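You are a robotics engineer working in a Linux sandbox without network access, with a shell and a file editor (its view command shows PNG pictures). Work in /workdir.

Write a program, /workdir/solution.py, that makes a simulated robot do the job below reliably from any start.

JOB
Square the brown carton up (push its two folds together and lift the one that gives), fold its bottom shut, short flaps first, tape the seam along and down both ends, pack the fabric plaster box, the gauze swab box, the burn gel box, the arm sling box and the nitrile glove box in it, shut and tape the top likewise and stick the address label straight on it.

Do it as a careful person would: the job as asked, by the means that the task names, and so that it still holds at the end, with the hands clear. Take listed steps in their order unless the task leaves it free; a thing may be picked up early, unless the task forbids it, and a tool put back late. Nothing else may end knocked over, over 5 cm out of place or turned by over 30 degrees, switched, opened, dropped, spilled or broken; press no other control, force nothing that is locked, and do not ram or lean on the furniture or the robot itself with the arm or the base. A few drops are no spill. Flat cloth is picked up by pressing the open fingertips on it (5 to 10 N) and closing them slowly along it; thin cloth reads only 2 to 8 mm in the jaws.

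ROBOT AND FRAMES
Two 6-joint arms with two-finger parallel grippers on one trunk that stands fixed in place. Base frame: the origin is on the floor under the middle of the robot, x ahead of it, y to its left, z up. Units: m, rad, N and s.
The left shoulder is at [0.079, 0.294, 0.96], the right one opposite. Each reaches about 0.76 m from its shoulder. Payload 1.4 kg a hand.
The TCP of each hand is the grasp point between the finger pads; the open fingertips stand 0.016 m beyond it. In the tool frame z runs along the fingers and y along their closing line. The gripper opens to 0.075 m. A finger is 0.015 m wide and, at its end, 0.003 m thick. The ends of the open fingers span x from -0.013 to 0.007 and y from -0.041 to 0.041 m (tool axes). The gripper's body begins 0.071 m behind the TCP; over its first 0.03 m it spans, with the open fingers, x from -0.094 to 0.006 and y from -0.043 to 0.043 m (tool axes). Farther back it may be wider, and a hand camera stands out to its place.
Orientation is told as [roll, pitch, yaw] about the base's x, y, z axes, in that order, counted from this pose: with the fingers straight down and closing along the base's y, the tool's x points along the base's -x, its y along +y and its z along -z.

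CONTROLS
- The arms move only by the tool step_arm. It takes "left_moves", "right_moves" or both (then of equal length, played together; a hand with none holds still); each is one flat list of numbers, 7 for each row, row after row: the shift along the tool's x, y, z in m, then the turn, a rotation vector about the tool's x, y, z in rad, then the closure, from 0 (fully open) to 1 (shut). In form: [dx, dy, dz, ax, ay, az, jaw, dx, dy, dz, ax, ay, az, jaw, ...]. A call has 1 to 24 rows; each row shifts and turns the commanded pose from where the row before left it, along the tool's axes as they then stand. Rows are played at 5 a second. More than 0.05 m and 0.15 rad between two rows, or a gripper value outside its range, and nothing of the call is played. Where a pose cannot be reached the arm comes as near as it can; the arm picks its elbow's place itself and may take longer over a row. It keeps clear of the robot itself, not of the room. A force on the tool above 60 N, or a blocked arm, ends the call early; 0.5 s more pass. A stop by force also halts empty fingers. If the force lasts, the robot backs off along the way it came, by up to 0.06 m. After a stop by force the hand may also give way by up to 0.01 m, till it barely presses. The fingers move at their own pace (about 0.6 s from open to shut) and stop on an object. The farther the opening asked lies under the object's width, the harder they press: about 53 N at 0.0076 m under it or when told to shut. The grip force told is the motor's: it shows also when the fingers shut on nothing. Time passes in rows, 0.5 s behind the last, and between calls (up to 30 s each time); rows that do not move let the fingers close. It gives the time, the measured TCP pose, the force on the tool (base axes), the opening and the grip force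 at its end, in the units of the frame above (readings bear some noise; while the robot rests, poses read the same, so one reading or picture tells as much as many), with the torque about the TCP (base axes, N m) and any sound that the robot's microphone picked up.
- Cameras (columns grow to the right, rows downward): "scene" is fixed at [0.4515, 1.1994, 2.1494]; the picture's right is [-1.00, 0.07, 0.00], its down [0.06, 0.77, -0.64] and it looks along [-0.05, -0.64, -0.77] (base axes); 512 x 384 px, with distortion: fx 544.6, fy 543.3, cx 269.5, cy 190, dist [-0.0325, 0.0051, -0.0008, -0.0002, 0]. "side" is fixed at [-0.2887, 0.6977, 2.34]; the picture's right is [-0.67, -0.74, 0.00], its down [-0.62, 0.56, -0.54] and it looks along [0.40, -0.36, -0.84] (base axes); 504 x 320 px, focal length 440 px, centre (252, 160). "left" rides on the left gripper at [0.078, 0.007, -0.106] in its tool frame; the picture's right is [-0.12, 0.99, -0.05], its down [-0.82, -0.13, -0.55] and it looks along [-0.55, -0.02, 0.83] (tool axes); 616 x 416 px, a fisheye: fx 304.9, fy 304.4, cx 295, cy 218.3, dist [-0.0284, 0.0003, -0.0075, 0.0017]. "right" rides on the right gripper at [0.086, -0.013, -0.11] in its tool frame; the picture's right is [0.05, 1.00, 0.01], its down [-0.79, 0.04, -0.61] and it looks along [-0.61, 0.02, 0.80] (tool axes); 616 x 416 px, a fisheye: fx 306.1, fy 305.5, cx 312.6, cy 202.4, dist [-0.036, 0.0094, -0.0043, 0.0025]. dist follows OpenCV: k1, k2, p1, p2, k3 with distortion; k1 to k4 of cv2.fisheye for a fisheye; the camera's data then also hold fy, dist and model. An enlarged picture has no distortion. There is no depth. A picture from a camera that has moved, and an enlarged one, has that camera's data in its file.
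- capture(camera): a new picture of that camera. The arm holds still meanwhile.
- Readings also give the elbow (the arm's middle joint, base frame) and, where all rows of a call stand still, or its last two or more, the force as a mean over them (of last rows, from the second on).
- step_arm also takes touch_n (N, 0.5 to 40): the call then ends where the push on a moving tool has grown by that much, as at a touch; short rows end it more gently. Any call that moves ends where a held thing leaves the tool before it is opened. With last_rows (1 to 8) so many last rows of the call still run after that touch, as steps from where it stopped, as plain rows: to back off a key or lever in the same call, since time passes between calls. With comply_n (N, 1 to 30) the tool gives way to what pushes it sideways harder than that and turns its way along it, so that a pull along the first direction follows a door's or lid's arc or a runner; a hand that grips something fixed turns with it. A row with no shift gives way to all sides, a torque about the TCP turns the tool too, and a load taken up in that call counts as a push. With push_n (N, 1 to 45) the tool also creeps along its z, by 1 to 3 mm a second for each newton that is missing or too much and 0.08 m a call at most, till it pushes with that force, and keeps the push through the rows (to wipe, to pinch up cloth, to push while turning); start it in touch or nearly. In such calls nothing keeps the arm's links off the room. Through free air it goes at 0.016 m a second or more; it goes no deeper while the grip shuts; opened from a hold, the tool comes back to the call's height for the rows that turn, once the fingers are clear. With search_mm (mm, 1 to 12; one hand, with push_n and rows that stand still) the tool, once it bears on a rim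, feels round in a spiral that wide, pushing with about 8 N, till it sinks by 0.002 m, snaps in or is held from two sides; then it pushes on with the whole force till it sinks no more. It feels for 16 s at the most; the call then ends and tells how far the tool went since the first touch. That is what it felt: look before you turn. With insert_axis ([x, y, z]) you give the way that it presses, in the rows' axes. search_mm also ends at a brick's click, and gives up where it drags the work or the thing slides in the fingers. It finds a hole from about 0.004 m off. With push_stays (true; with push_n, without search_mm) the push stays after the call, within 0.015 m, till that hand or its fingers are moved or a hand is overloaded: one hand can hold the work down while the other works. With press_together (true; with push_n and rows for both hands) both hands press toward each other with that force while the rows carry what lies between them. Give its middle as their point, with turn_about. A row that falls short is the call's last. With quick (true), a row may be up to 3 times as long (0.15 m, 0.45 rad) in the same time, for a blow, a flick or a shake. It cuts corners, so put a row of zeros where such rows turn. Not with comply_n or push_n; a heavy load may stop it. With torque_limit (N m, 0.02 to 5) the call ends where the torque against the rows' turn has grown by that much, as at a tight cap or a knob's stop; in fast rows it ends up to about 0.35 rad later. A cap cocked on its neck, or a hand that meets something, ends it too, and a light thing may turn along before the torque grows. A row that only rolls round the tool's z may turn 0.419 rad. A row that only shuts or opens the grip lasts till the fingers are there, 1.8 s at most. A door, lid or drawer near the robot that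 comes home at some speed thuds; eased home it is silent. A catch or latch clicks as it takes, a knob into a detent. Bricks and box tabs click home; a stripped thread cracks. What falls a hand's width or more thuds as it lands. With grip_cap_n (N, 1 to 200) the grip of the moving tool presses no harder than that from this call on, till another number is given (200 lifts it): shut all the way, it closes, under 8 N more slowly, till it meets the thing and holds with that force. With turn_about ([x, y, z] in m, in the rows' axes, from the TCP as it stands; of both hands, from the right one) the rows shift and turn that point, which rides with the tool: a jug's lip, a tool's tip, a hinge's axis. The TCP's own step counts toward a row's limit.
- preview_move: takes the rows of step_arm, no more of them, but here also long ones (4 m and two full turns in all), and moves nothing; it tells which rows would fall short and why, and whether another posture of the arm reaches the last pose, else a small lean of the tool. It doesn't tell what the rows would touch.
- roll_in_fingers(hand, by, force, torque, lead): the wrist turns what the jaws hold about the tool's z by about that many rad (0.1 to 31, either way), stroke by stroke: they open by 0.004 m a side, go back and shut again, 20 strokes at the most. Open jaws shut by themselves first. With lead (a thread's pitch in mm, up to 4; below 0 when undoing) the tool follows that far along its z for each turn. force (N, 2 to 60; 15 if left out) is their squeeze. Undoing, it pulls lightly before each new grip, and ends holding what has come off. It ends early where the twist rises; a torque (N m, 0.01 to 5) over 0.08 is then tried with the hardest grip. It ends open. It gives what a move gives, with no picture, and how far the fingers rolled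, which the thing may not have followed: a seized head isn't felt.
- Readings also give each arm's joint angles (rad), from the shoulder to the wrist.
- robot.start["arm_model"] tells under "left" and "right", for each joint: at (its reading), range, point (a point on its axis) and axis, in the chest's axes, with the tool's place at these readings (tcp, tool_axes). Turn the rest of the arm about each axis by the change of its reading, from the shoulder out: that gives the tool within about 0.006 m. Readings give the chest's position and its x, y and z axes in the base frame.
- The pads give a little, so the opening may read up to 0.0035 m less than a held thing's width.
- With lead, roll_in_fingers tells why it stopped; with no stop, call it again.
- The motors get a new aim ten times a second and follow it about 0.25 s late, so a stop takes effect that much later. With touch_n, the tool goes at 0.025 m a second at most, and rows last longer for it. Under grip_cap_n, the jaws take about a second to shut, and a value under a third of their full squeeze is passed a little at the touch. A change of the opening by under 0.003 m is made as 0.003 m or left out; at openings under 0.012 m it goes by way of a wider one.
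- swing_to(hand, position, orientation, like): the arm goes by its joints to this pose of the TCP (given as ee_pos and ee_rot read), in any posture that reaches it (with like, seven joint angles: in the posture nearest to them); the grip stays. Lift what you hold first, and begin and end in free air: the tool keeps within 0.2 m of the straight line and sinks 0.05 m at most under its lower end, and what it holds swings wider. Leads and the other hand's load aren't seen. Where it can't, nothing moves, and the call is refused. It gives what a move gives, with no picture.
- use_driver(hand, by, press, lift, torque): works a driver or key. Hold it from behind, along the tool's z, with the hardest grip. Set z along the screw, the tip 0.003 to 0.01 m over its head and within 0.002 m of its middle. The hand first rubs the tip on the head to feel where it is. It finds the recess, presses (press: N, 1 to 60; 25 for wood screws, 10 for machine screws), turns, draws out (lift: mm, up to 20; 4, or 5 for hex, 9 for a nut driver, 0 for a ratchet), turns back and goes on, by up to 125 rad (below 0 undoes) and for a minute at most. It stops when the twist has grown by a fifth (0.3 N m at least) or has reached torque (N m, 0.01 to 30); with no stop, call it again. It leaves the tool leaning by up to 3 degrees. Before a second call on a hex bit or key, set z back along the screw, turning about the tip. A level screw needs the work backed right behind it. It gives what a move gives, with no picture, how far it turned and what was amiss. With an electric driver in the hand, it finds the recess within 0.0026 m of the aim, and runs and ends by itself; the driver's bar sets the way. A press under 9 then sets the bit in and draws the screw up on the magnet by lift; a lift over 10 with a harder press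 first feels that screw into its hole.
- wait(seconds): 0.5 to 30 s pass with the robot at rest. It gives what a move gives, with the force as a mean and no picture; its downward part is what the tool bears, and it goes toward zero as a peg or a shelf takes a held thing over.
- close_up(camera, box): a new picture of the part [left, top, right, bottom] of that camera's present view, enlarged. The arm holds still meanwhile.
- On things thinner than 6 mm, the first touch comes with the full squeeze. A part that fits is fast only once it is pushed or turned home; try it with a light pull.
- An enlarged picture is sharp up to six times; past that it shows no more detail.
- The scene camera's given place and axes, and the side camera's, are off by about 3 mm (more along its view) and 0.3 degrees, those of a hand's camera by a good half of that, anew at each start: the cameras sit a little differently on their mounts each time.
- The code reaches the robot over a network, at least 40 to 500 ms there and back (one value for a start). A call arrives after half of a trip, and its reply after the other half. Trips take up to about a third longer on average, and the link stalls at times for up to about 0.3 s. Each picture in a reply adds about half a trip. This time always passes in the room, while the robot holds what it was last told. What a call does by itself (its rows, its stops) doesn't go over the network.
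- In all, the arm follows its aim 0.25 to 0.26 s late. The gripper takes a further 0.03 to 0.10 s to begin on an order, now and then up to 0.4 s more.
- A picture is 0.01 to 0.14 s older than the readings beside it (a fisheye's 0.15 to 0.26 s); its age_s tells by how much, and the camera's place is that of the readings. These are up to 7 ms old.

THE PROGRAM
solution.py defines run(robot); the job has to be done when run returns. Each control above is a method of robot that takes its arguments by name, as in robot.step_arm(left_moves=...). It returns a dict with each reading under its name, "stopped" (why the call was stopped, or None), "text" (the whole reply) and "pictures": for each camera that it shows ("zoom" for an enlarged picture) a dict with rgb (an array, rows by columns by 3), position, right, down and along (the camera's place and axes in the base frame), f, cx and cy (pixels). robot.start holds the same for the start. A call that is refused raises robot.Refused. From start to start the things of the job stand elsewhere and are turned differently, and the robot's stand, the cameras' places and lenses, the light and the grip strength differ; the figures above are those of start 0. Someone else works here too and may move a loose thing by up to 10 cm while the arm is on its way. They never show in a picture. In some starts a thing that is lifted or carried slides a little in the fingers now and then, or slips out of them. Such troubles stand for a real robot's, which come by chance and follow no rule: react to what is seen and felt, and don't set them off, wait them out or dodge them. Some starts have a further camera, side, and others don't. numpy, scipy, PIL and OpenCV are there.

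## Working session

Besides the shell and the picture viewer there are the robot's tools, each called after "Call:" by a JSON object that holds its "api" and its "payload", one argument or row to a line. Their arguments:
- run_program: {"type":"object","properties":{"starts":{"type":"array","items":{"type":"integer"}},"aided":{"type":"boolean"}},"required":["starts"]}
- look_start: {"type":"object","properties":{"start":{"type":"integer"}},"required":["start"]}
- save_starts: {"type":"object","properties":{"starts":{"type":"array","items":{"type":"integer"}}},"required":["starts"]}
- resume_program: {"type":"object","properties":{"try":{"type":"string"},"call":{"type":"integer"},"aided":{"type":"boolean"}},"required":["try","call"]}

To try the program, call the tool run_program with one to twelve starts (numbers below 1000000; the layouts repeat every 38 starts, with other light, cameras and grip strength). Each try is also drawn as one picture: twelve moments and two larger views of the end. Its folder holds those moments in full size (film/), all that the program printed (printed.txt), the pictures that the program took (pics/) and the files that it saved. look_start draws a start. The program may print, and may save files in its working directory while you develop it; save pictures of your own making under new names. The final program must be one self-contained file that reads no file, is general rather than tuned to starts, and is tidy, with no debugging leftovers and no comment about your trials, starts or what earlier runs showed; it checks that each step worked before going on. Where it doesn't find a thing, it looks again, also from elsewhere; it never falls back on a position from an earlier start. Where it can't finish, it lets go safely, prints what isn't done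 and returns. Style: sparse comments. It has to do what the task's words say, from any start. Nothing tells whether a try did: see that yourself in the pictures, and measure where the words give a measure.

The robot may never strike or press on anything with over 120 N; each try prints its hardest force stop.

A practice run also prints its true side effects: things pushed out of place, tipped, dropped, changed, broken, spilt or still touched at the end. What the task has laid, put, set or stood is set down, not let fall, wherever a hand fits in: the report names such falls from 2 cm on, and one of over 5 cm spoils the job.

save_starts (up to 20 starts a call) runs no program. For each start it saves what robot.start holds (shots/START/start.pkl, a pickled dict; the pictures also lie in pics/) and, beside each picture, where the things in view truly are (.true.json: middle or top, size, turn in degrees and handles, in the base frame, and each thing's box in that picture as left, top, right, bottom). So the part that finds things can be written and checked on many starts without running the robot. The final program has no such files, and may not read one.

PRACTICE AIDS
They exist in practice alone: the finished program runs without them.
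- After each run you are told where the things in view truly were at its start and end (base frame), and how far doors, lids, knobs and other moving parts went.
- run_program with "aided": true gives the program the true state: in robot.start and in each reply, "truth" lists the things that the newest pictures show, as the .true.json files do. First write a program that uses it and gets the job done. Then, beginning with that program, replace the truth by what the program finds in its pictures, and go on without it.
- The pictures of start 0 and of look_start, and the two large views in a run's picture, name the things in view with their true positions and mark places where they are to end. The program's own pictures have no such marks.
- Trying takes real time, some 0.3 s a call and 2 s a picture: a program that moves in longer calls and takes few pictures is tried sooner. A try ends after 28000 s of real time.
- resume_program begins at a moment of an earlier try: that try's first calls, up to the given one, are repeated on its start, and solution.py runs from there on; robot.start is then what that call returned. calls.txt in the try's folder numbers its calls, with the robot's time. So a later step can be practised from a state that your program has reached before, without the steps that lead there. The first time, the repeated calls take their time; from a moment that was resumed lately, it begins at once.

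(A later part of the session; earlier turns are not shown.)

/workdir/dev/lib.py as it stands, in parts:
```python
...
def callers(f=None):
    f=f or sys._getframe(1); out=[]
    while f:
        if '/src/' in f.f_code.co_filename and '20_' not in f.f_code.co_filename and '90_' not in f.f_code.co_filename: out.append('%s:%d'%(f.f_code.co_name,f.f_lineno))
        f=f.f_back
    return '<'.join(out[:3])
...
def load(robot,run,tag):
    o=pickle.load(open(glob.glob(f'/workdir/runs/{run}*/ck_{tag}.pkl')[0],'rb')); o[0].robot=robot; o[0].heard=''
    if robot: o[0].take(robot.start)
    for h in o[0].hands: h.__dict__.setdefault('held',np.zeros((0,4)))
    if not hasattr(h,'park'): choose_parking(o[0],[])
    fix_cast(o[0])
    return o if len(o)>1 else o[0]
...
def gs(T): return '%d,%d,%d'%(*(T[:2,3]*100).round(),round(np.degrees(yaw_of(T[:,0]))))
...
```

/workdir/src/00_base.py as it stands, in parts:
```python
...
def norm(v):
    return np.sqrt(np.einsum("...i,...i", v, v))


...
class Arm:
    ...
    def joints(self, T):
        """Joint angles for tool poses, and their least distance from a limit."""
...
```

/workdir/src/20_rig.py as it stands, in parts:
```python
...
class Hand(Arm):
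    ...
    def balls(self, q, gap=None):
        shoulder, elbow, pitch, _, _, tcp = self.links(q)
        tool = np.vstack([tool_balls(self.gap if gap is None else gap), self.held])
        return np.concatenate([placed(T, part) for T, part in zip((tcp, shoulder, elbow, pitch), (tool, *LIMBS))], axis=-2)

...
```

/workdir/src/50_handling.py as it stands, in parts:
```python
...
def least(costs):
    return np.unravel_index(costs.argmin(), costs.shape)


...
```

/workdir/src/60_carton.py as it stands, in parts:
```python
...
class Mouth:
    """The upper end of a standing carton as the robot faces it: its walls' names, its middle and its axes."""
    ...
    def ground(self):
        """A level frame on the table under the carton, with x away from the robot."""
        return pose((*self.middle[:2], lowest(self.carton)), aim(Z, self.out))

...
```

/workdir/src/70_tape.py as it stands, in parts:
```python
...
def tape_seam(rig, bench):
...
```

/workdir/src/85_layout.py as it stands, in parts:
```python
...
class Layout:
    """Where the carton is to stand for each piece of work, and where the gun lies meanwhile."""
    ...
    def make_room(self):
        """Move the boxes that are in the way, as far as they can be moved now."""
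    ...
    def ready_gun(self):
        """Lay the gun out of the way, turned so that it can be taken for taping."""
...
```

```bash
cd /workdir; for s in 39 40; do tail -n 3 runs/096_start$s/log.txt; tail -n 3 runs/096_start$s/printed.txt; tail -n 2 runs/096_start$s/calls.txt | cut -c1-200; done; cat dev/t_dry.py; cat src/90_run.py src/85_layout.py
```

```text
layout 48,-3,30 46,-6,45 48,-9,25 46,-11,45 49,-52,-120
== 0 make room call 66 t=58 real 222 cpu 48
65 56.3 s capture
66 58.0 s swing_to
79 SEE arm sli see_held:181<lay:57 ri 37/40 d 0,0,-1/0 ERR [-5 -5  2]/0 tilt2
92 SEE burn ge confirm:172<take:41 scsi 64/45 d 0,1,0/0 ERR [-4  4 -1]/0 tilt0
101 SEE burn ge see_held:181<lay:57 scsiri 73/61 d 0,2,-1/0 ERR [-4  1 -3]/0 tilt2
108 171.8 s step_arm
109 173.4 s step_arm
from lib import *
def g(T): return '%d,%d,%d'%(*(T[:2,3]*100).round(),round(np.degrees(yaw_of(T[:,0]))))
def dry(st,upto=99,J=None):
    w=IdealBench(st,J); b=w.rig; t0=time.time(); NOTES.clear(); out=''; words='layout'; lay_=None
    try:
        bring_within_reach(b,w); lay_=Layout(b,w); out=' '.join(g(T) for T in (lay_.folding[-1],lay_.taping[-1],lay_.folding[1],lay_.taping[1],lay_.rest))+' sh%s'%mm((inv(w.carton.T)@lay_.squaring.T)[[0,2],3])
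        for k,(words,step) in enumerate(steps_of(b,w,lay_)[:upto]):
            pickle.dump((b,w,lay_,k),open(f'/tmp/dry_{st}.pkl','wb')); step()
        res='OK'; out=out[out.index('sh'):].replace('sh[0 0]','')
    except Failed as e: res='FAIL %s: %s @%s'%(words,str(e).replace('there is no room to ','NR '),where(e))+(' '+tried())*('choose_ground' in where(e))
    print(st,out,res,b.n,'%ds'%(time.time()-t0),*sorted(set(n.split('<')[0]+n[-9:] for n in NOTES))[:3],flush=True)
if __name__=='__main__':
    from multiprocessing import Pool
    with Pool(2) as p: p.starmap(dry,[(st,int(sys.argv[2]) if len(sys.argv)>2 else 99) for st in eval(sys.argv[1])],1)


# ---------------------------------------------------------------- the job

def steps_of(rig, bench, layout):
    """The job's steps, each with its words."""
    def square_up():
        if bench.carton.shear < rad(10):
            shift_flat(rig, bench, layout.squaring.T[:3, 3])
        square(rig, bench)
        bench.zones = [(user, zone) for user, zone in bench.zones if user != "squaring"]

    def shutting(end, word):
        return [("fold the %s's short flaps" % word, lambda: (stand(rig, bench, layout.folding[end], end), fold_short_flaps(rig, bench))),
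                ("fold the %s's long flaps" % word, lambda: fold_long_flaps(rig, bench, layout.taping[end])),
                ("tape the " + word, lambda: tape_seam(rig, bench))]

    return [("make room", layout.make_room), ("lay the tape gun ready", layout.ready_gun), ("make room", layout.make_room),
            ("square the carton", square_up), ("make room", layout.make_room),
            ("stand the carton up", lambda: stand(rig, bench, layout.folding[BOTTOM], BOTTOM)), *shutting(BOTTOM, "bottom"),
            ("make room", layout.make_room), ("turn the carton over", lambda: stand(rig, bench, layout.folding[TOP], TOP)),
            *[("pack the boxes", lambda: pack_one(rig, bench))] * len(BOXES), *shutting(TOP, "top"),
            ("stick the label on", lambda: stick_label(rig, bench)), ("press the label down", lambda: press_label(rig, bench)),
            ("put the tape gun back", layout.return_gun), ("take the hands away", lambda: stand_clear(rig, bench))]


def persist(rig, bench, step):
    """Do a step; after a mishap let go, look at the table again and try anew."""
    mishaps = 0
    while True:
        try:
            if mishaps:
                bench.find(bench.carton, spread=doubt(0.014, 0.1, 0.1, 0.1))
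                bench.review()
            return step()
        except Failed as trouble:
            mishaps += 0.5 if isinstance(trouble, Moved) else 1
            print("trouble:", trouble)
            let_go(rig, bench)
            if mishaps >= 3:
                raise


def run(robot):
    rig, undone = Rig(robot), ["the whole job"]
    try:
        bench = Bench(rig, *survey(rig))
        persist(rig, bench, lambda: bring_within_reach(rig, bench))
        steps = steps_of(rig, bench, Layout(rig, bench))
        undone = [words for words, _ in steps]
        for _, step in steps:
            persist(rig, bench, step)
            undone.pop(0)
        print("The job is done.")
    except (Failed, robot.Refused) as trouble:
        print("Stopped, because %s. Not done: %s." % (trouble, ", ".join(dict.fromkeys(undone))))


# ---------------------------------------------------------------- sharing out the table

def crowded(grounds, zone, things):
    """For each level frame, how many of the things lie in a zone that is built over it."""
    return sum(clearance(placed(inv(grounds) @ thing.T, thing.balls()), [zone]) < 0.004 for thing in things)


class Layout:
    """Where the carton is to stand for each piece of work, and where the gun lies meanwhile."""

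    def __init__(self, rig, bench):
        self.rig, self.bench, self.home = rig, bench, None
        self.fixed = bench.room(Carton, GUN, *BOXES)
        self.folding, self.taping = {}, {}
        bench.zones = []
        for end in (BOTTOM, TOP):
            mouth = Mouth(standing(Carton(pose()).folded(BOTTOM, **dict.fromkeys(WALLS, FLAT * (end == TOP))), pose(), end))
            self.taping[end] = self.place_taping(Mouth(mouth.folded(FLAT, FLAT, FLAT)))
            self.folding[end] = self.place_folding(mouth, self.taping[end])
        self.squaring = self.place_squaring()
        self.keep_squaring_free()
        self.rest = self.place_gun()

    def place(self, balls, liking, check, reach):
        zone = Block(pose(), 2 * vec(HALF_WIDTH + 0.025, HALF + reach, 0.06))
        middle = self.bench.carton.folds_at().mean(axis=0)
        ground = choose_ground(self.bench, balls, self.fixed, lambda grounds: liking(grounds) + 8 * np.abs(grounds[:, 1, 3] - middle[1])
                               + crowded(grounds, zone, self.bench.boxes), check, "work on the carton")
        self.bench.zones.append((Carton.name, replace(zone, T=ground)))
        return ground

    def place_taping(self, mouth):
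        left, right = self.rig.hands
        stations = gun_stations(mouth)

        def liking(grounds):
            T = grounds[:, None] @ stations @ GUN.holds()[0][0]
            holding = unease(left, grounds @ touching(mouth.place(0.03, 0.01, 0.05), flap_holding_axes(mouth)), [], None)
            on_gun = crowded(grounds, Block(pose(), 2 * vec(HALF_WIDTH, HALF, 0.1)), [self.bench.gun]) * (mouth.end == TOP)
            yaw_lacks = rad(35) + 3 * (grounds[:, 1, 3] + 0.05) - np.arcsin(grounds[:, 1, 0])
            return (unease(right, T, [], None).max(axis=1) + unease(right, T[:, 5], TRUNK, 0.02, 0.03) + 2 * holding
                    + 3 * on_gun + 8 * np.maximum(yaw_lacks, 0))

        def check(ground):
            check_taping(self.rig, Mouth(mouth.moved_to(ground)), self.fixed)
            return ground

        balls = np.vstack([carton_balls(mouth.carton), *placed(stations[[0, 5]], GUN.balls())])
        return self.place(balls, liking, check, 0.08 if mouth.end == TOP else 0.025)

    def place_folding(self, mouth, taping):
        errors = np.array([nudged(pose(), error) for error in ((0, 0, 0, 0), (0.012, 0.012, 0, -0.1), (0.012, -0.012, 0, 0.1))])

        def liking(grounds):
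            holding = unease(self.rig.right, grounds[:, None] @ errors @ over_short_flaps(mouth, 0.02), [], None)
            return holding[:, 0] + np.minimum(holding[:, 1:], 4).sum(axis=1) + 15 * effort(grounds, taping)

        def check(ground):
            hold = check_flaps(self.rig, Mouth(mouth.moved_to(ground)), self.fixed)
            drag = between(ground, taping, (0.5, 1)) @ inv(ground) @ hold
            return feasible(ground, unease(self.rig.left, drag, self.fixed + TRUNK, CARD).max(), "draw the carton along")

        return self.place(carton_balls(mouth.carton), liking, check, 0.035)

    def place_squaring(self):
        """The flat carton, shifted as little as will let it be squared and stood up."""
        flat = self.bench.carton
        for along, away in sorted(product((0, 0.03, 0.06, 0.09), (0, 0.03, 0.05)), key=sum):
            carton = replace(flat, T=flat.T @ pose((along, 0, away)))
            stages = opening_stages(replace(carton, T=carton.T @ pose((-0.004, 0, -0.006))))
            lying = replace(stages[-1], shear=FLAT)
            if (all(fold_way(hand, stages, self.fixed)[2] < 100 for hand in self.rig.hands)
                    and passes(rolling_way, self.rig, lying, standing(lying, self.folding[BOTTOM], BOTTOM), self.fixed)):
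                return carton
        return flat

    def keep_squaring_free(self):
        stages = opening_stages(self.squaring)
        zones = eased(self.bench.carton.blocks() + self.squaring.blocks(), -0.01)
        for hand in self.rig.hands:
            plans = [fold_way(hand, stages, room) for room in (self.bench.room(Carton, GUN), self.fixed)]
            way, gap, _ = plans[0] if plans[0][-1] < plans[1][-1] + 1.5 else plans[1]
            balls = np.vstack(placed(np.array(way), tool_balls(gap)))
            zones.append(Cluster(balls[balls[:, 2] - balls[:, 3] < self.bench.table + 0.065] + (0, 0, 0, 0.008)))
        self.bench.zones += [("squaring", zone) for zone in zones]

    def place_gun(self):
        rig, bench, gun = self.rig, self.bench, self.bench.gun
        loose = [box for box in bench.boxes if grasp_costs(rig, box, box.T, bench.room(box)).min() < 100]
        first = grasp_costs(rig, gun, gun.T, bench.room(GUN, Carton))
        then = np.full(first.shape, 25.0)
        then[1, 0] = 0
        place, _, cost = find_place(rig, bench, gun, first, then, bench.room(GUN, *loose) + bench.kept_free(gun), loose)
        feasible(None, cost, "turn the tape gun round")
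        bench.zones += [(GUN.name, block) for block in eased(replace(gun, T=place).blocks(), -0.012)]
        bench.zones.append((GUN.name, Block(place @ pose((-0.05, -0.017, 0)), vec(0.08, 0.11, 0.05))))
        return place

    def make_room(self):
        """Move the boxes that are in the way, as far as they can be moved now."""
        rig, bench = self.rig, self.bench
        mouth = Mouth(standing(Carton(pose()).folded(BOTTOM, **dict.fromkeys(WALLS, FLAT)), self.folding[TOP], TOP))
        for _, name in product(range(2), [box.name for box in bench.boxes]):
            box = bench.things[name]
            if clearance(placed(box.T[None], box.balls()), bench.kept_free(box))[0] < 0.004:
                then = np.min([packing_costs(rig, box, mouth, slot, [])[1].min(axis=0) for slot in QUARTERS], axis=0)
                passes(put_aside, rig, bench, box, np.minimum(then, then.min() + 5))

    def ready_gun(self):
        """Lay the gun out of the way, turned so that it can be taken for taping."""
        rig, bench = self.rig, self.bench
        costs = grasp_costs(rig, GUN, self.rest, bench.room(GUN))
        hand = rig.hands[fetch(rig, bench, GUN, feasible(costs, costs.min(), "lay down the tape gun"))[0]]
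        if self.home is None:
            self.home = hand.thing.T
        lay(rig, bench, hand, self.rest)

    def return_gun(self):
        rig, bench = self.rig, self.bench
        offs = np.array(list(product((0, -0.014, 0.014), (0, -0.014, 0.014), (0,), (0, -0.2, 0.2))))
        places = np.array([nudged(self.home, off) for off in offs])
        bench.zones = []
        for _ in range(3):
            costs = grasp_costs(rig, GUN, places, bench.room(GUN)) + norm(offs * (100, 100, 0, 7))[:, None, None]
            costs[clearance(placed(places, GUN.balls()), bench.others(GUN)) < 0.008] = 1e4
            if costs.min() < 100:
                return bring(rig, bench, GUN, places, costs)
            start = Mouth(bench.find(bench.carton)).ground()
            home = eased(replace(GUN, T=self.home).blocks(), -0.01) + [Block(self.home @ pose(-0.1 * X), vec(0.2, 0.13, 0.2))]
            slide(rig, bench, lambda grounds: 25 * effort(grounds, start), home)
        raise Failed("the tape gun's place is not free")
```

```bash
cd /workdir; cat src/60_carton.py src/50_handling.py
```

```text
# ---------------------------------------------------------------- turning the carton

CLASP = 6.0
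LEVEL_AXES = np.array([turn(Z, bearing) @ turn(Y, np.pi / 2 + dip) @ turn(Z, roll) for bearing, dip, roll
                       in product(np.arange(-2.4, 2.41, 0.12), (0, 0.09, 0.18), np.arange(24) * np.pi / 12)])


class Mouth:
    """The upper end of a standing carton as the robot faces it: its walls' names, its middle and its axes."""

    def __init__(self, carton):
        self.end = TOP if carton.T[2, 2] > 0 else BOTTOM
        self.right, self.left = sorted(("left", "right"), key=lambda name: carton.wall(name)[0][:3, 1] @ (-0.5, 1, 0))
        self.along = unit(carton.T[:3, 0] * (1, 1, 0)) * (1 if self.left == "right" else -1)
        self.out = np.cross(self.along, Z)
        self.near, self.far = sorted(("front", "back"), key=lambda name: carton.wall(name)[0][:3, 1] @ self.out)
        self.middle = np.mean([carton.flap(name, self.end)[0][:3, 3] for name in (self.near, self.far)], axis=0) + CARD / 2 * Z
        self.carton = carton

    def place(self, along=0.0, out=0.0, up=0.0):
        return self.middle + along * self.along + out * self.out + up * Z

    def ground(self):
        """A level frame on the table under the carton, with x away from the robot."""
        return pose((*self.middle[:2], lowest(self.carton)), aim(Z, self.out))

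    def moved_to(self, ground):
        return replace(self.carton, T=ground @ inv(self.ground()) @ self.carton.T)

    def fold(self, name):
        return self.carton.folds.get((name, self.end), 0.0)

    def folded(self, short, *long):
        """The carton with its short flaps and, if given, its near and its far flap at these angles."""
        return self.carton.folded(self.end, left=short, right=short, **dict(zip((self.near, self.far), long)))

    def flaps(self, *names):
        return [(name, self.end) for name in names or WALLS]

    def doubt(self, place, folds):
        return doubt(place, 0.02, *(folds, 0.02)[::-self.end])


def standing(carton, ground, end):
    """The carton stood on a level frame with that end up; what is now its upper wall faces the robot."""
    return resting(carton, ground @ pose(axes=aim(end * Z, end * Y * (-1 if carton.T[2, 1] < -0.5 else 1))), ground[2, 3])


def carton_balls(carton):
    """Balls along the carton's outermost edges."""
    return np.vstack([placed(T, string((-length / 2, 0, z), (length / 2, 0, z), 0.004, 6))
                      for T, length in (carton.flap(*flap) for flap in FLAPS) for z in (0, FLAP)])


def choose_ground(bench, balls, room, liking, check, what):
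    """Find a level frame that has room for the balls and passes a check. Returns what the check gives for it."""
    grounds = bench.places(rad(np.arange(-20, 66, 5)), 0.016)
    rim = np.c_[turn(Z, np.arange(12) * np.pi / 6) @ X * (HALF_WIDTH, HALF, 0), np.zeros(12)]
    margin = bench.margin(placed(grounds, rim)).min(axis=1).clip(None, 0.06)
    usable = (margin > 0.012) & (np.abs(grounds[:, 1, 3]) < 0.35) & (grounds[:, 0, 3] < 0.58)
    grounds = grounds[usable]
    clear = clearance(placed(grounds, balls), room[1:] + TRUNK, 0.06)
    cost = 6 * (1 - margin[usable] / 0.06) ** 2 + 8 * (1 - clear / 0.06) ** 2 + 100 * (clear < 0.012)
    grounds, cost = grounds[cost < 100], cost[cost < 100]
    cost += liking(grounds)
    for _ in range(min(np.sum(cost < 100), 60)):
        k = cost.argmin()
        try:
            return check(grounds[k])
        except NoRoom:
            cost += 3 * np.exp(-(effort(grounds, grounds[k]) / 0.04) ** 2)
            cost[k] = np.inf
    raise NoRoom("there is no room to " + what)


def effort(grounds, start):
    """How far a carton's ends have to go between level frames."""
    return norm((grounds - start)[..., :3, 3]) + 0.15 * norm((grounds - start)[..., :3, 0])


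def clasp_way(hand, stages, spot, room):
    """Aims that press shut fingertips on an end wall from stage to stage. They hold only while the hand is about level."""
    name, stations, pushes = max(("left", "right"), key=lambda wall: stages[0].wall(wall)[0][1, 1] * hand.side), [], []
    for stage in stages:
        wall = stage.panels()[name]
        pushes.append(-wall.T[:3, 1])
        axes = LEVEL_AXES[LEVEL_AXES[:, :, 2] @ pushes[-1] > 0.4]
        corners = np.where(axes.mT @ pushes[-1] > 0, (0.007, 0.003, 0.016), (-0.008, -0.003, 0.016))
        T = touching(at(wall.T, (stage.T[:3, :3] @ spot) @ wall.T[:3, :3] * (1, 0, 1) + CARD / 2 * Y), axes, corners)
        T = T[(hand.joints(T)[1] > 0.05) & (hand.joints(shifted(T, -0.015 * pushes[-1]))[1] > 0.03)]
        T = T[clearance(placed(T, tool_balls(0)), [wall]) > -0.0005]
        stations.append((T, room + TRUNK + stage.blocks(*WALLS)))
    way = feasible(*best_way(hand, stations, 0), "clasp the carton")
    return [Aim(T, 0, CLASP * push) for T, push in zip(way, pushes)]


def clasp_ways(rig, stages, spot, room):
    swept = clearance(np.array([carton_balls(stage) for stage in stages[1:]]), room[1:] + TRUNK)
    feasible(None, 100 * (swept.min() < 0.008), "move the carton")
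    return {hand: clasp_way(hand, stages, spot, room) for hand in rig.hands}, stages[-1]


def clasp(rig, bench, ways, end):
    """Move the carton between both hands; it can swing about the line between them."""
    start = bench.carton
    for hand, way in ways.items():
        reach(rig, hand, shifted(way[0].T, -0.015 * unit(way[0].push)), bench.room(), 0, way=Z - way[0].push)
    bench.confirm(start)
    rig.move({hand: [way[0].T, way[0]] for hand, way in ways.items()}, 0.04)
    rig.move({hand: way[1:] for hand, way in ways.items()}, 0.045, 0.3, rest=2)
    rig.move({hand: [way[-1].T, shifted(way[-1].T, -0.015 * unit(way[-1].push))] for hand, way in ways.items()}, 0.04)
    bench.note(end)
    for hand, way in ways.items():
        withdraw(rig, hand, bench.room(), way=Z - way[-1].push)
    stand_clear(rig, bench)
    bench.find(end, start, spread=doubt(0.01))


def tip_over(rig, bench, goal):
    """Lift the standing carton by its near side, so that it rolls on to its far wall, where it can be stood on the goal."""
    mouth, room = Mouth(bench.carton), bench.room(Carton)
    carton, start = mouth.carton, mouth.ground()
    spot = -0.055 * mouth.out @ carton.T[:3, :3]
    rolled = [inv(start) @ resting(carton, turned(carton.T, at(carton.T, spot), mouth.along, angle), bench.table).T
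              for angle in rad([0, 15, 32, 46, 70, 80, 90])]
    rolled = [shifted(T, vec(0.009 * k, 0, lift)) for k, (T, lift) in enumerate(zip(rolled, (0, 0, 0.005, 0.025, 0.04, 0.015, 0)))]

    def check(ground):
        stages = [replace(carton, T=between(start, ground, share) @ T) for share, T in zip((0, 0.05, 0.15, 0.4, 0.75, 1, 1), rolled)]
        rolling_way(rig, stages[-1], standing(stages[-1], goal, -mouth.end), room)
        return clasp_ways(rig, stages, spot, room)

    balls = carton_balls(replace(carton, T=rolled[-1]))
    clasp(rig, bench, *choose_ground(bench, balls, room, lambda grounds: 30 * effort(grounds, goal), check, "turn the carton over"))


def rolling_way(rig, lying, upright, room):
    """A hand and poses that stand a lying carton up: pinch the upper flap, lift, and roll half a turn about the slanting fingers."""
    end, name = Mouth(upright).end, max(WALLS, key=lambda wall: lying.wall(wall)[0][2, 1])
    best = (None, np.inf)
    for hand, slant, flip in product(rig.hands[::-1], np.arange(-0.6, 0.61, 0.15), (0, np.pi)):
        hold = pose((0, 0, FLAP - 0.028), turn(Y, slant) @ DOWN @ turn(Z, flip))
        held = placed(inv(lying.flap(name, end, -0.2)[0] @ hold), carton_balls(lying.folded(end, **{name: -0.2})))
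        bends = np.arange(0.25, 1.0, 0.1)
        first, last = (carton.flap(name, end, -bends)[0] @ hold for carton in (lying, upright))
        open_ones = pose(at(lying.flap(name, end)[0], hold[:3, 3]), first[:, :3, :3])
        taking = unease(hand, first, room + TRUNK, 0.014) + unease(hand, open_ones, room + TRUNK, 0.06) + 4 * bends ** 2
        leaving = (unease(hand, last, room + TRUNK, 0.05) + 4 * bends ** 2)[:5]
        before, ends = open_ones[taking.argmin()], (first[taking.argmin()], last[leaving.argmin()])
        total = 3 * slant ** 2 + taking.min() + leaving.min()
        if total > min(best[1], 100):
            continue
        axes = hand.tool(np.linspace(*hand.joints(np.array(ends))[0], 13))[:, :3, :3]
        places = np.linspace(ends[0][:3, 3], ends[1][:3, 3], 13)
        for back, clear in product((0, 0.04, 0.08), (0.04, 0.08, 0.11)):
            way = pose(places - back * unit(ends[0][:3, 2] * (1, 1, 0)), axes)
            way[:, 2, 3] += np.maximum(lowest(lying) + clear - placed(way, held)[..., 2].min(axis=1), 0)
            free = clearance(placed(way, held), room + TRUNK, 0.04).min()
            cost = total + unease(hand, way, room + TRUNK, 0).max() + 10 * (back + clear) + 10 * (1 - free / 0.04) ** 2
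            best = min(best, ((hand, [before, ends[0], *way, ends[1]]), cost + 100 * (free < 0.01)), key=lambda plan: plan[1])
    return feasible(*best, "stand the carton up")


def stand_up(rig, bench, ground, end):
    lying = bench.carton
    upright = standing(lying, ground, end)
    hand, (before, *way) = rolling_way(rig, lying, upright, bench.room(Carton))
    hover(rig, hand, before, bench.room(), 0.06)
    bench.confirm(lying)
    reach(rig, hand, before, bench.room(), 0.06)
    rig.go(hand, Aim(between(before, way[0], 0.5), 0.03), Aim(way[0], 0.014), speed=0.03)
    pinch_card(rig, hand, 30)
    rig.go(hand, *way[1:], speed=0.1, spin=0.5)
    bench.note(upright)
    rig.go(hand, Aim(way[-1], None, -1.5 * Z), speed=0.04)
    rig.go(hand, way[-1])
    rig.grip(hand, 0.05)
    withdraw(rig, hand, bench.room())
    stand_clear(rig, bench)
    bench.find(upright, lying, spread=Mouth(upright).doubt(0.014, 0.1))


def pinch_card(rig, hand, force=200):
    if not 0.3 * CARD < rig.grip(hand, 0, force) < 2.5 * CARD:
        raise Failed("a flap was not gripped")


def slide(rig, bench, liking, avoided=()):
    """Slide the standing carton to a place that is liked, between both hands."""
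    mouth, room = Mouth(bench.carton), bench.room(Carton)
    start, spot = mouth.ground(), 0.028 * Z

    def check(ground):
        return clasp_ways(rig, [mouth.moved_to(T) for T in between(start, ground, np.linspace(0, 1, 5))], spot, room)

    balls = carton_balls(mouth.moved_to(pose()))
    clasp(rig, bench, *choose_ground(bench, balls, [*room, *avoided], liking, check, "move the carton"))


def stand(rig, bench, ground, end):
    """Get the carton to stand near a level frame, with that end up."""
    for _ in range(5):
        axis = bench.carton.T[:3, 2] * end
        if abs(axis[2]) < 0.7:
            stand_up(rig, bench, ground, end if axis[0] < 0 else -end)
        elif axis[2] < 0:
            tip_over(rig, bench, ground)
        elif passes(check_flaps, rig, Mouth(bench.carton), bench.room(Carton)):
            return
        else:
            slide(rig, bench, lambda grounds: 200 * effort(grounds, ground))
    raise Failed("the carton does not stand as it should")


# ---------------------------------------------------------------- taking and laying

HANDY = 14.0


def least(costs):
    return np.unravel_index(costs.argmin(), costs.shape)


def grasp_costs(rig, thing, places, room, gap=None):
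    """Costs by place, hand and hold. The first obstacle is what the thing rests on."""
    holds, dislike = thing.holds()
    obstacles = room and eased(room[:1], 0.01) + room[1:] + TRUNK
    return np.stack([unease(hand, places[..., None, :, :] @ holds, obstacles, gap or thing.opening) + dislike
                     for hand in rig.hands], axis=-2)


def find_place(rig, bench, thing, first, then, room, shunned=()):
    """Where to lay a thing, given what each grasp costs before and after. Returns the place, the grasp and the cost."""
    places = bench.places(np.arange(-thing.half_turn, thing.half_turn, np.pi / 12)) @ pose((thing.T[2, 3] - bench.table) * Z)
    balls = placed(places, thing.balls())
    clear = clearance(balls, room[1:], 0.04)
    cost = 4 * (1 - clear / 0.04) ** 2 + 3 * norm((places - thing.T)[:, :3, 3]) + 3 * (bench.margin(balls).min(axis=1) < 0.03)
    cost += sum(2.0 * (clearance(balls, other.blocks()) < 0.02) for other in shunned)
    fit_ones = (clear > 0.012) & (bench.margin(places[:, :3, 3]) > 0.04) & (bench.margin(balls).min(axis=1) > -0.01)
    places, cost = feasible(places[fit_ones], 100 * ~fit_ones.any(), "lay down the " + thing.name), cost[fit_ones]
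    for obstacles, most, chance in (([], 300, 3), (room, 1, 0)):
        grasps = grasp_costs(rig, thing, places, obstacles)
        total = cost + (grasps + first).min(axis=(1, 2)) + (grasps + then).min(axis=(1, 2))
        keep = np.argsort(total + chance * np.random.default_rng(0).random(len(total)))[:most]
        places, cost = places[keep], cost[keep]
    return places[0], least(grasps[keep[0]] + first), total.min()


def take(rig, bench, thing, grasp):
    hand, hold = rig.hands[grasp[0]], thing.holds()[0][grasp[1]]
    make_way(rig, rig.other(hand), bench.room())
    hover(rig, hand, thing.T @ hold, bench.room(), thing.opening)
    thing = bench.confirm(thing)
    reach(rig, hand, thing.T @ hold, bench.room(), thing.opening)
    if abs(rig.grip(hand, 0, thing.squeeze) + 0.001 - thing.size[1]) > 0.006:
        raise Failed("the %s was not gripped" % thing.name)
    hand.carry(thing, hold)
    rig.go(hand, shifted(hand.goal.T, 0.015 * Z), speed=0.04)
    withdraw(rig, hand, bench.room(), way=Z)
    if thing.mass:
        rig.go(hand, shifted(hand.goal.T, 0.015 * Z), speed=0.05, rest=2)
        hand.load = (np.clip(hand.weigh(hand.load[1]), 0.6 * thing.mass, 1.5 * thing.mass), hand.load[1])
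    return hand


def lay(rig, bench, hand, place):
    thing, room = replace(hand.thing, T=place), bench.room()
    hover(rig, hand, place @ hand.hold, room, way=Z)
    bench.see_held(hand)
    reach(rig, hand, shifted(place, 0.003 * Z) @ hand.hold, room, way=Z)
    down = place @ hand.hold
    rig.go(hand, down, speed=0.02)
    hand.carry()
    rig.go(hand, down, rest=2)
    rig.grip(hand, min(hand.gap + (0.03 if thing.mass else 0.009), OPEN_WIDTH))
    bench.note(thing)
    withdraw(rig, hand, bench.room(), way=Z)


def shove(rig, bench, thing, spot, step, down, lean):
    """Set shut fingertips on a spot, pressing down with a force, and take the thing a step along the table."""
    moved, room = replace(thing, T=shifted(thing.T, step)), bench.room(thing)
    stations = [(touching(place, clinging(lean)), eased(room[:1] + state.blocks(), 0.008) + room[1:] + TRUNK)
                for place, state in ((spot, thing), (spot + step, moved))]
    way, cost, hand = min(((*best_way(hand, stations, 0, steady=20), hand) for hand in rig.hands), key=lambda plan: plan[1])
    start, end = feasible(way, cost, "reach the " + thing.name)
    make_way(rig, rig.other(hand), bench.room())
    reach(rig, hand, shifted(start, 0.025 * Z), bench.room(), 0, way=Z)
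    bench.confirm(thing)
    rig.go(hand, start, Aim(start, 0, -down * Z), Aim(end, 0, down * (unit(step) / 2 - Z)), shifted(end, 0.004 * Z), speed=0.04)
    bench.note(moved)
    withdraw(rig, hand, bench.room(), way=Z)
    return bench.seek(moved)


def draw_nearer(rig, bench, box):
    """Press on a box's nearer end and slide it towards the shoulder; it swings round behind the fingertips."""
    shoulder = min((hand.base for hand in rig.hands), key=lambda base: norm(base - box.T[:3, 3]))
    spot = min(at(box.T, box.size * [(0.25, 0, 0.5), (-0.25, 0, 0.5)]), key=lambda point: norm(point - shoulder))
    steps = turn(Z, vec(0, 0.4, -0.4, 0.8, -0.8)) @ unit((shoulder - spot) * (1, 1, 0)) * vec(0.1, 0.07, 0.04)[:, None, None]
    steps = steps.reshape(-1, 3)
    swept = np.concatenate([placed(shifted(box.T, share * steps), box.balls()) for share in (0.5, 1)], axis=1)
    return shove(rig, bench, box, spot, steps[clearance(swept, bench.others(box), 0.025).argmax()], 4, 1.15)


def bring_within_reach(rig, bench):
    for _ in range(3):
        for box in bench.boxes:
            if grasp_costs(rig, box, box.T, [bench.top]).min() > 100:
                passes(draw_nearer, rig, bench, box)


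def put_aside(rig, bench, thing, then):
    """Lay a thing on a free place that suits the next grasp, or at least bring it within reach."""
    first = grasp_costs(rig, thing, thing.T, bench.room(thing))
    if first.min() > 100 and isinstance(thing, Box):
        return draw_nearer(rig, bench, thing)
    place, grasp, cost = find_place(rig, bench, thing, first, then, bench.room(thing) + bench.kept_free(thing))
    lay(rig, bench, take(rig, bench, thing, feasible(grasp, cost, "move the " + thing.name)), place)


def fetch(rig, bench, thing, then):
    """Take a thing with a grasp that costs little afterwards, laying it down in between if need be. Returns the grasp."""
    for limit in (HANDY, 100, 100, 100):
        thing = bench.things[thing.name]
        total = grasp_costs(rig, thing, thing.T, bench.room(thing)) + then
        if total.min() < min(limit + then.min(), 100):
            take(rig, bench, thing, least(total))
            return least(total)
        put_aside(rig, bench, thing, then)
    raise Failed("the %s cannot be taken as needed" % thing.name)


def bring(rig, bench, thing, places, costs):
    """Bring a thing to one of the places, whose costs are given by place, hand and hold."""
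    hand, hold = fetch(rig, bench, thing, feasible(costs.min(axis=0), costs.min(), "lay down the " + thing.name))
    lay(rig, bench, rig.hands[hand], places[costs[:, hand, hold].argmin()])


def put_down(rig, bench, hand):
    """Lay what a hand holds on the nearest free place where it can be taken again."""
    thing = hand.thing
    first = np.full((2, len(thing.holds()[0])), 1e4)
    first[rig.hands.index(hand), norm((thing.holds()[0] - hand.hold).reshape(-1, 16)).argmin()] = 0
    place, _, cost = find_place(rig, bench, thing, first, 0, bench.room() + bench.kept_free(thing))
    lay(rig, bench, hand, place if cost < 100 else thing.T)


def stand_clear(rig, bench):
    passes(make_way, rig, rig.right, bench.room())
    for hand in rig.hands:
        make_way(rig, hand, bench.room())


def let_go(rig, bench):
    """Take both hands off the work and park them, empty."""
    def loosen(hand):
        if hand.thing and hand.gap < 0.5 * hand.thing.size[1]:
            bench.note(replace(hand.thing, T=shifted(hand.thing.T, (hand.T - hand.thing.T)[:3, 3] * (1, 1, 0))))
            hand.carry()
        if not hand.thing and hand.busy:
            rig.grip(hand, min(hand.gap + 0.03, OPEN_WIDTH))
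        withdraw(rig, hand, bench.room() + [rig.other(hand).obstacle()], way=Z if hand.thing else 0.3 * Z - hand.T[:3, 2])

    def park(hand):
        if hand.thing:
            put_down(rig, bench, hand)
        make_way(rig, hand, bench.room())

    passes(rig.move, {hand: [hand.T] for hand in rig.hands}, 0.04, but=Failed)
    for _ in range(3):
        hands = sorted(rig.hands, key=lambda hand: hand.thing is not None)
        if all([passes(step, hand, but=Failed) for step, hand in product((loosen, park), hands)]):
            return
```

```bash
cd /workdir; cat > dev/t1.py <<'E'
from lib import *
import resource, tracemalloc
b,w,lay=load(None,'096_start39','0')
w.__class__=IdealBench
print(resource.getrusage(0).ru_maxrss>>10)
lay.make_room(); print(resource.getrusage(0).ru_maxrss>>10)
lay.ready_gun(); print(resource.getrusage(0).ru_maxrss>>10)
Layout(b,w); print(resource.getrusage(0).ru_maxrss>>10)
E
cat > dev/t2.py <<'E'
from lib import *
import lib
for run,k in (('096_start45',8),('096_start98',8),('096_start109',8),('096_start76',8),('096_start76',18)):
    b,w,lay=load(None,run,str(k)); w.__class__=IdealBench
    out=[]
    _m=b.move
    def mv(ways,*a,**kw):
        _m(ways,*a,**kw)
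        if b.left.goal.push.any():
            B=[h.balls(h.joints(h.order)[0]) for h in b.hands]; D=cdist(B[0][:,:3],B[1][:,:3])-B[0][:,3:]-B[1][:,3]
            n=len(B[0]); D2=D[:,np.r_[0:2*len(FINGER)+len(PALM),-14:0]]
            i,j=least(D2)
            out.append((callers().split('<')[1][:5],round(D2.min()*1000),int(i),int(j),round(1000*norm((b.left.order-b.left.told)[:3,3])),np.abs(b.left.joints(b.left.order)[0]-b.left.q).max().round(2),round(-b.left.goal.push[2])))
    b.move=mv
    tape_seam(b,w)
    print(run,k,gs(Mouth(w.carton).ground()),'hold',min((o for o in out if o[-1]==16),key=lambda o:o[1]),max(o[4:6] for o in out if o[-1]==16)); print('   ',[o[:6] for o in out if o[-1]==22][::2])
print(2*len(FINGER),len(PALM))
E
dev/py t1.py & dev/py t2.py | sed 's/np.float64//g'; wait
```

```text
096_start45 8 43,-12,45 hold ('press', 52, 108, 27, 90, (0.13), 16) (90, (0.13))
    [('tape_', -5, 99, 64, 163, (0.25)), ('press', 1, 99, 68, 181, (0.34)), ('press', 9, 99, 68, 181, (0.34)), ('press', 19, 99, 68, 181, (0.34)), ('press', 25, 99, 68, 181, (0.34)), ('hover', -15, 99, 64, 163, (0.25))]
096_start98 8 41,-9,39 hold ('press', 56, 108, 23, 96, (0.13), 16) (96, (0.13))
    [('tape_', -16, 97, 32, 157, (0.25)), ('press', 1, 97, 32, 177, (0.34)), ('press', 8, 97, 32, 177, (0.34)), ('press', 17, 97, 32, 178, (0.34)), ('press', 19, 97, 68, 178, (0.34)), ('hover', -30, 99, 68, 157, (0.25))]
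096_start109 8 42,-11,45 hold ('press', 55, 108, 23, 86, (0.13), 16) (86, (0.13))
    [('tape_', -6, 99, 64, 154, (0.25)), ('press', 2, 99, 68, 173, (0.34)), ('press', 12, 99, 68, 173, (0.34)), ('press', 23, 99, 68, 173, (0.34)), ('press', 28, 98, 68, 173, (0.34)), ('hover', -22, 99, 64, 154, (0.25))]
096_start76 8 44,-3,60 hold ('press', 49, 107, 23, 82, (0.13), 16) (82, (0.13))
    [('tape_', 32, 97, 16, 124, (0.17)), ('press', 38, 99, 68, 143, (0.27)), ('press', 45, 99, 68, 143, (0.27)), ('press', 51, 97, 32, 143, (0.27)), ('press', 54, 97, 32, 143, (0.27)), ('hover', 18, 99, 60, 124, (0.17))]
096_start76 18 46,-1,47 hold ('press', 64, 107, 19, 96, (0.13), 16) (96, (0.13))
    [('tape_', -23, 96, 32, 144, (0.2)), ('press', 11, 97, 72, 167, (0.29)), ('press', 19, 97, 72, 167, (0.29)), ('press', 26, 96, 77, 167, (0.29)), ('press', 31, 96, 77, 167, (0.29)), ('hover', -16, 97, 32, 144, (0.2))]
72 23
105
2797
2797
2797
```

```bash
cd /workdir; dev/who 096_start109 319 336 | cut -c1-260; grep -A8 "^323 TROUBLE" runs/096_start109/log.txt | cut -c1-200; ls runs/096_start109 runs/096_start109/film; cat src/00_base.py | sed -n 1,243p
```

```text
319 reach:180 l[433 -80 951] g47.0 F[0.2 -0.5 -1.2] e[1 0 1]
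320 brace:148 l[430 -77 942] g46.7 F[-0.1 0.2 1.9] e[4 -3 2]
321 brace:148 l[431 -78 944] g46.7 F[-0.1 0.2 11. ] e[3 -2 1]
322 brace:148 l[430 -78 943] g46.7 F[0.3 -0.3 20.9] e[4 -3 1]
323 go:83 right hand OOR: row 1 (row 1: the arm would meet the other arm; short by 0.01 m and 0.035 rad) r[234 78 1059] g21.9 F[-0.1 -0.4 3.9] e[0 0 0] l[432 -78 944] g46
325 passes:87 right hand OOR: row 1 (row 1: the arm would meet the other arm; short by 0.01 m and 0.035 rad) l[426 -72 932] g46.7 F[0.1 -0.2 -2.8] e[6 -6 12] r[235 78 105
326 withdraw:185 l[435 -66 934] g47.0 F[2.4 -3.5 -12.9] e[-3 8 55]
327 withdraw:185 snap r[211 2 1203] g21.9 F[0.1 0.5 -0.3] e[1 -6 1]
328 travel:147 left hand OOR: row 17 (row 17: joint 4 at its end (1 is at the shoulder); short by 0.023 m and 0.017 rad) l[366 408 1068] g47.0 F[0. 0. 0.] e[0 0 0]
329 swing_to travel:145 
330 travel:147 l[177 498 1021] g47.0 F[0.3 0.2 -0.6] e[-1 1 -1]
331 swing_to travel:145 
333 travel:147 r[417 -504 811] g21.9 F[-0.1 -0.5 -1.7] e[1 1 -1]
336 travel:147 r[418 -504 813] g21.9 F[-0.1 -0.3 -1.4] e[1 1 -1]
323 TROUBLE a pose was out of reach press:93<roll:106<tape_seam:175<persist:35
325 TEXT passes:87<let_go:158 right hand OOR: row 1 (row 1: the arm would meet the other arm; short by 0.01 m and 0.035 rad)
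327 SOUND snap
328 TEXT travel:147<make_way:190<park:156 left hand OOR: row 17 (row 17: joint 4 at its end (1 is at the shoulder); short by 0.023 m and 0.017 rad)
335 SEE tape gu see_held:181<lay:57 sile 69/34 d 0,0,1/0 ERR [-5 -2  0]/0 tilt1
344 MISS carton 168 scsi 9/11 d -20,-8,0/6 sh=87 bb=84 fb=88 lb=90 rb=90 rt=-3 ERR -47,-277,21/-17(64,-36) sh88 bb=90
350 MISS carton seek:162 scsi 25/62 d 2,-2,0/0 sh=87 bb=92 fb=90 lb=90 rb=89 lt=-9 rt=3 ERR -16,-33,22/1(69,-23) sh88 
360 MISS carton seek:162 scsi 25/61 d 4,0,0/0 sh=88 bb=91 fb=90 lb=89 rb=89 lt=-9 ERR -16,-32,22/1(69,-23) sh88 lt=0
369 MISS carton seek:162 scsi 23/61 d 3,2,0/5 sh=84 bb=92 fb=86 lb=90 rb=89 lt=-9 ERR -11,-23,22/6(70,-20) sh88 
runs/096_start109:
calls.txt
ck_0.pkl
ck_1.pkl
ck_2.pkl
ck_3.pkl
ck_4.pkl
ck_5.pkl
ck_6.pkl
ck_7.pkl
ck_8.pkl
ck_cal.pkl
film
film.png
fit
log.txt
pics
printed.txt
s_324_scene.png
s_379_scene.png
s_422_scene.png
solution.py
views.pkl
who.txt

runs/096_start109/film:
00_0s.png
01_21s.png
02_46s.png
03_106s.png
04_134s.png
05_168s.png
06_217s.png
07_277s.png
08_353s.png
09_463s.png
10_581s.png
11_680s.png
"""Erect a carton, tape its bottom, pack five boxes, tape its top and label it."""
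from dataclasses import dataclass, field, replace
from functools import cached_property
from itertools import product

import cv2
import numpy as np
from scipy import sparse
from scipy.ndimage import map_coordinates
from scipy.optimize import least_squares
from scipy.sparse.csgraph import connected_components, dijkstra
from scipy.spatial.distance import cdist
from scipy.spatial.transform import Rotation

X, Y, Z = np.eye(3)
DOWN = np.diag([-1.0, 1.0, -1.0])
rad = np.radians


class Failed(Exception):
    """A step could not be done."""


class NoRoom(Failed):
    """No plan was found."""


class Balked(Failed):
    """The robot cut a move short to keep clear of itself."""


class Moved(Failed):
    """A thing has been moved while the hand was on its way to it."""


# ---------------------------------------------------------------- geometry

def vec(*values):
    return np.array(values, float)


def norm(v):
    return np.sqrt(np.einsum("...i,...i", v, v))


def unit(v):
    return np.asarray(v, float) / np.maximum(norm(v), 1e-12)[..., None]


def wrap(angle, period=2 * np.pi):
    return (angle + period / 2) % period - period / 2


def skew(v):
    return np.cross(np.eye(3), np.asarray(v, float)[..., None, :])


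def turn(axis, angle):
    k = skew(axis)
    angle = np.asarray(angle, float)[..., None, None]
    return np.eye(3) + np.sin(angle) * k + (1 - np.cos(angle)) * (k @ k)


def exp(rotvec):
    return Rotation.from_rotvec(rotvec).as_matrix()


def log(matrix):
    return Rotation.from_matrix(matrix).as_rotvec()


def aim(z, x):
    """Axes with the given z, and x as near the given one as can be."""
    z = unit(z)
    x = unit(x - z * np.dot(x, z))
    return np.column_stack([x, np.cross(z, x), z])


def pose(position=(0, 0, 0), axes=np.eye(3)):
    position, axes = np.asarray(position, float), np.asarray(axes)
    T = np.zeros(np.broadcast_shapes(position.shape[:-1], axes.shape[:-2]) + (4, 4))
    T[..., :3, :3], T[..., :3, 3], T[..., 3, 3] = axes, position, 1
    return T


def inv(T):
    return np.linalg.inv(T)


def at(T, points):
    return np.asarray(points, float) @ T[:3, :3].T + T[:3, 3]


def shifted(T, by):
    return pose(by) @ T


def turned(T, point, axis, angle):
    return pose(point, turn(axis, angle)) @ pose(-point) @ T


def yaw_of(v):
    return np.arctan2(v[1], v[0])


def apart(A, B):
    return norm(B[:3, 3] - A[:3, 3]), norm(log(A[:3, :3].T @ B[:3, :3]))


def between(A, B, share):
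    share = np.asarray(share, float)[..., None]
    return pose(A[:3, 3] + share * (B[:3, 3] - A[:3, 3]), A[:3, :3] @ exp(share * log(A[:3, :3].T @ B[:3, :3])))


# ---------------------------------------------------------------- cameras

class View:
    """A picture with its lens, its camera's pose and the doubt in it, its colour cast, and the arms as they then stood."""

    def __init__(self, name, data):
        self.name, self.rgb = name, np.asarray(data["rgb"], np.uint8)
        self.f = vec(data["f"], data.get("fy", data["f"]))
        self.c = vec(data["cx"], data["cy"])
        self.model, self.dist = data.get("model"), data.get("dist")
        self.size = vec(*self.rgb.shape[1::-1])
        u, _, v = np.linalg.svd(np.column_stack([data["right"], data["down"], data["along"]]))
        self.told = self.T = pose(data["position"], u @ v)
        self.cast, self.arms = np.zeros(3), []
        self.sway = 0.004 if name in ("left", "right") else 0.0004

    @cached_property
    def tones(self):
        """Brightness, red against green and blue against green, as logarithms."""
        logs = np.log(cv2.GaussianBlur(self.rgb.astype(np.float32), (0, 0), 0.7) + 10)
        return logs @ np.float32([(1 / 3, 1, 0), (1 / 3, -1, -1), (1 / 3, 0, 1)])

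    def tones_at(self, pixels):
        grid = np.float32(pixels).reshape(len(pixels), -1, 2)
        tones = cv2.remap(self.tones, grid, None, cv2.INTER_LINEAR, borderMode=cv2.BORDER_REPLICATE)
        return tones.reshape(pixels.shape[:-1] + (3,)) - np.float32(self.cast)

    def _stretch(self, angle):
        return np.polyval(np.r_[self.dist[3::-1], 1], angle * angle)

    def pixels(self, points):
        v = (np.asarray(points, float) - self.T[:3, 3]) @ self.T[:3, :3]
        if self.model == "fisheye":
            angle = np.minimum(np.arctan2(norm(v[..., :2]), v[..., 2]), 1.5)
            xy = unit(v[..., :2]) * (angle * self._stretch(angle))[..., None]
        else:
            xy = v[..., :2] / np.maximum(v[..., 2:], 1e-3)
            if self.model:
                k1, k2, p1, p2, k3 = self.dist
                r2 = np.minimum(norm(xy) ** 2, 2)[..., None]
                xy = xy * (1 + r2 * (k1 + r2 * (k2 + r2 * k3)) + 2 * xy @ vec(p2, p1)[:, None]) + r2 * vec(p2, p1)
        return xy * self.f + self.c

    def own_rays(self, pixels):
        xy = (np.asarray(pixels, float).reshape(-1, 2) - self.c) / self.f
        if self.model == "fisheye":
            angle = norm(xy)
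            for _ in range(8):
                angle = norm(xy) / self._stretch(np.minimum(angle, 1.5))
            return np.column_stack([unit(xy) * np.sin(angle)[:, None], np.cos(angle)])
        if self.model:
            xy = cv2.undistortPoints(xy[:, None], np.eye(3), np.asarray(self.dist, float))[:, 0]
        return unit(np.column_stack([xy, np.ones(len(xy))]))

    def shows(self, pixels, border=2):
        inside = np.all((pixels >= border) & (pixels <= self.size - 1 - border), axis=-1)
        if self.model == "fisheye":
            inside &= norm((pixels - self.c) / self.f) < 0.98
        return inside

    def sees(self, points, hiders=()):
        eye = self.T[:3, 3]
        seen = self.shows(self.pixels(points)) & ((points - eye) @ self.T[:3, 2] > 0.04)
        for hider in [*hiders, *self.arms]:
            seen[seen] = ~hider.hides(eye, points[seen])
        return seen


# ---------------------------------------------------------------- arm model

UPPER, FORE, FORE_BEND, WRIST = 0.264, 0.25224, 0.24017, 0.074
WRIST_TO_TCP = vec(0.044, 0, 0.1663)
LOW = vec(-2.58, -1.535, 0.035, -1.535, -1.535, -2.059)
HIGH = vec(2.58, 2.059, 3.054, 1.535, 1.535, 2.059)
USUAL = vec(0, 0.2, 1.7, 1.24, 0, 0)
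STIFFNESS = vec(80, 80, 80, 10, 10, 10)
STICTION = vec(0.005, 0.016, 0.014, 0.010, 0.0075, 0.009)
FLEX = vec(0.001, 0.001, 0.001, 0.011, 0.015, 0.015)


class Arm:
    """Kinematics of one arm; all methods take stacks of poses or joint angles."""

    def __init__(self, base):
        self.base = base

    def links(self, q):
        """Frames at shoulder, elbow, first and second wrist joint, the roll joint and the TCP."""
        q = np.moveaxis(np.asarray(q, float), -1, 0)
        shoulder = pose(self.base, turn(Z, q[0])) @ pose((0.02, 0, 0), turn(Y, q[1]))
        elbow = shoulder @ pose((0, 0, UPPER), turn(Y, q[2]))
        pitch = elbow @ pose((-0.06, 0, 0.245), turn(Y, q[3]))
        swing = pitch @ pose((0, 0, WRIST), turn(X, q[4]))
        roll = swing @ pose(axes=turn(Z, q[5]))
        return shoulder, elbow, pitch, swing, roll, roll @ pose(WRIST_TO_TCP)

    def tool(self, q):
        return self.links(q)[-1]

    def joints(self, T):
        """Joint angles for tool poses, and their least distance from a limit."""
        w = T[..., :3, 3] - T[..., :3, :3] @ WRIST_TO_TCP - self.base
        q1 = np.arctan2(w[..., 1], w[..., 0])
        M = turn(Z, -q1) @ T[..., :3, :3]
        pitch = wrap(np.arctan2(M[..., 0, 2], M[..., 2, 2]) - 2.4) + 2.4
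        x = norm(w[..., :2]) - 0.02 - WRIST * np.sin(pitch)
        z = w[..., 2] - WRIST * np.cos(pitch)
        reach = np.hypot(x, z)
        bend = np.arccos(np.clip((reach ** 2 - UPPER ** 2 - FORE ** 2) / (2 * UPPER * FORE), -1, 1))
        q2 = np.arctan2(x, z) - np.arctan2(FORE * np.sin(bend), UPPER + FORE * np.cos(bend))
        q3 = bend + FORE_BEND
        q = np.stack([q1, q2, q3, pitch - q2 - q3, np.arcsin(np.clip(-M[..., 1, 2], -1, 1)),
                      np.arctan2(M[..., 1, 0], M[..., 1, 1])], axis=-1)
        return q, np.minimum(np.minimum(q - LOW, HIGH - q).min(axis=-1), (UPPER + FORE - reach) * 10)

    def torques(self, q, point, force):
        """Joint torques of a force at a point given in tool axes."""
        *frames, tcp = self.links(q)
        axes = [Z] + [F[:3, k] for F, k in zip(frames, (1, 1, 1, 0, 2))]
        places = [self.base] + [F[:3, 3] for F in frames]
        return np.sum(np.cross(at(tcp, point) - places, force) * axes, axis=1)

    def own_weight(self, q):
        """Rough joint torques of the arm's own weight."""
        _, elbow, pitch, _, _, tcp = self.links(q)
        masses = ((1.2, elbow[:3, 3], 2), (1.37, pitch[:3, 3], 3), (0.5, at(pitch, (-0.05, 0, 0.11)), 4),
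                  (0.55, at(tcp, (-0.044, 0, -0.09)), 6))
        return sum(self.torques(q, at(inv(tcp), place), -9.81 * mass * Z) * (np.arange(6) < joints)
                   for mass, place, joints in masses)
```

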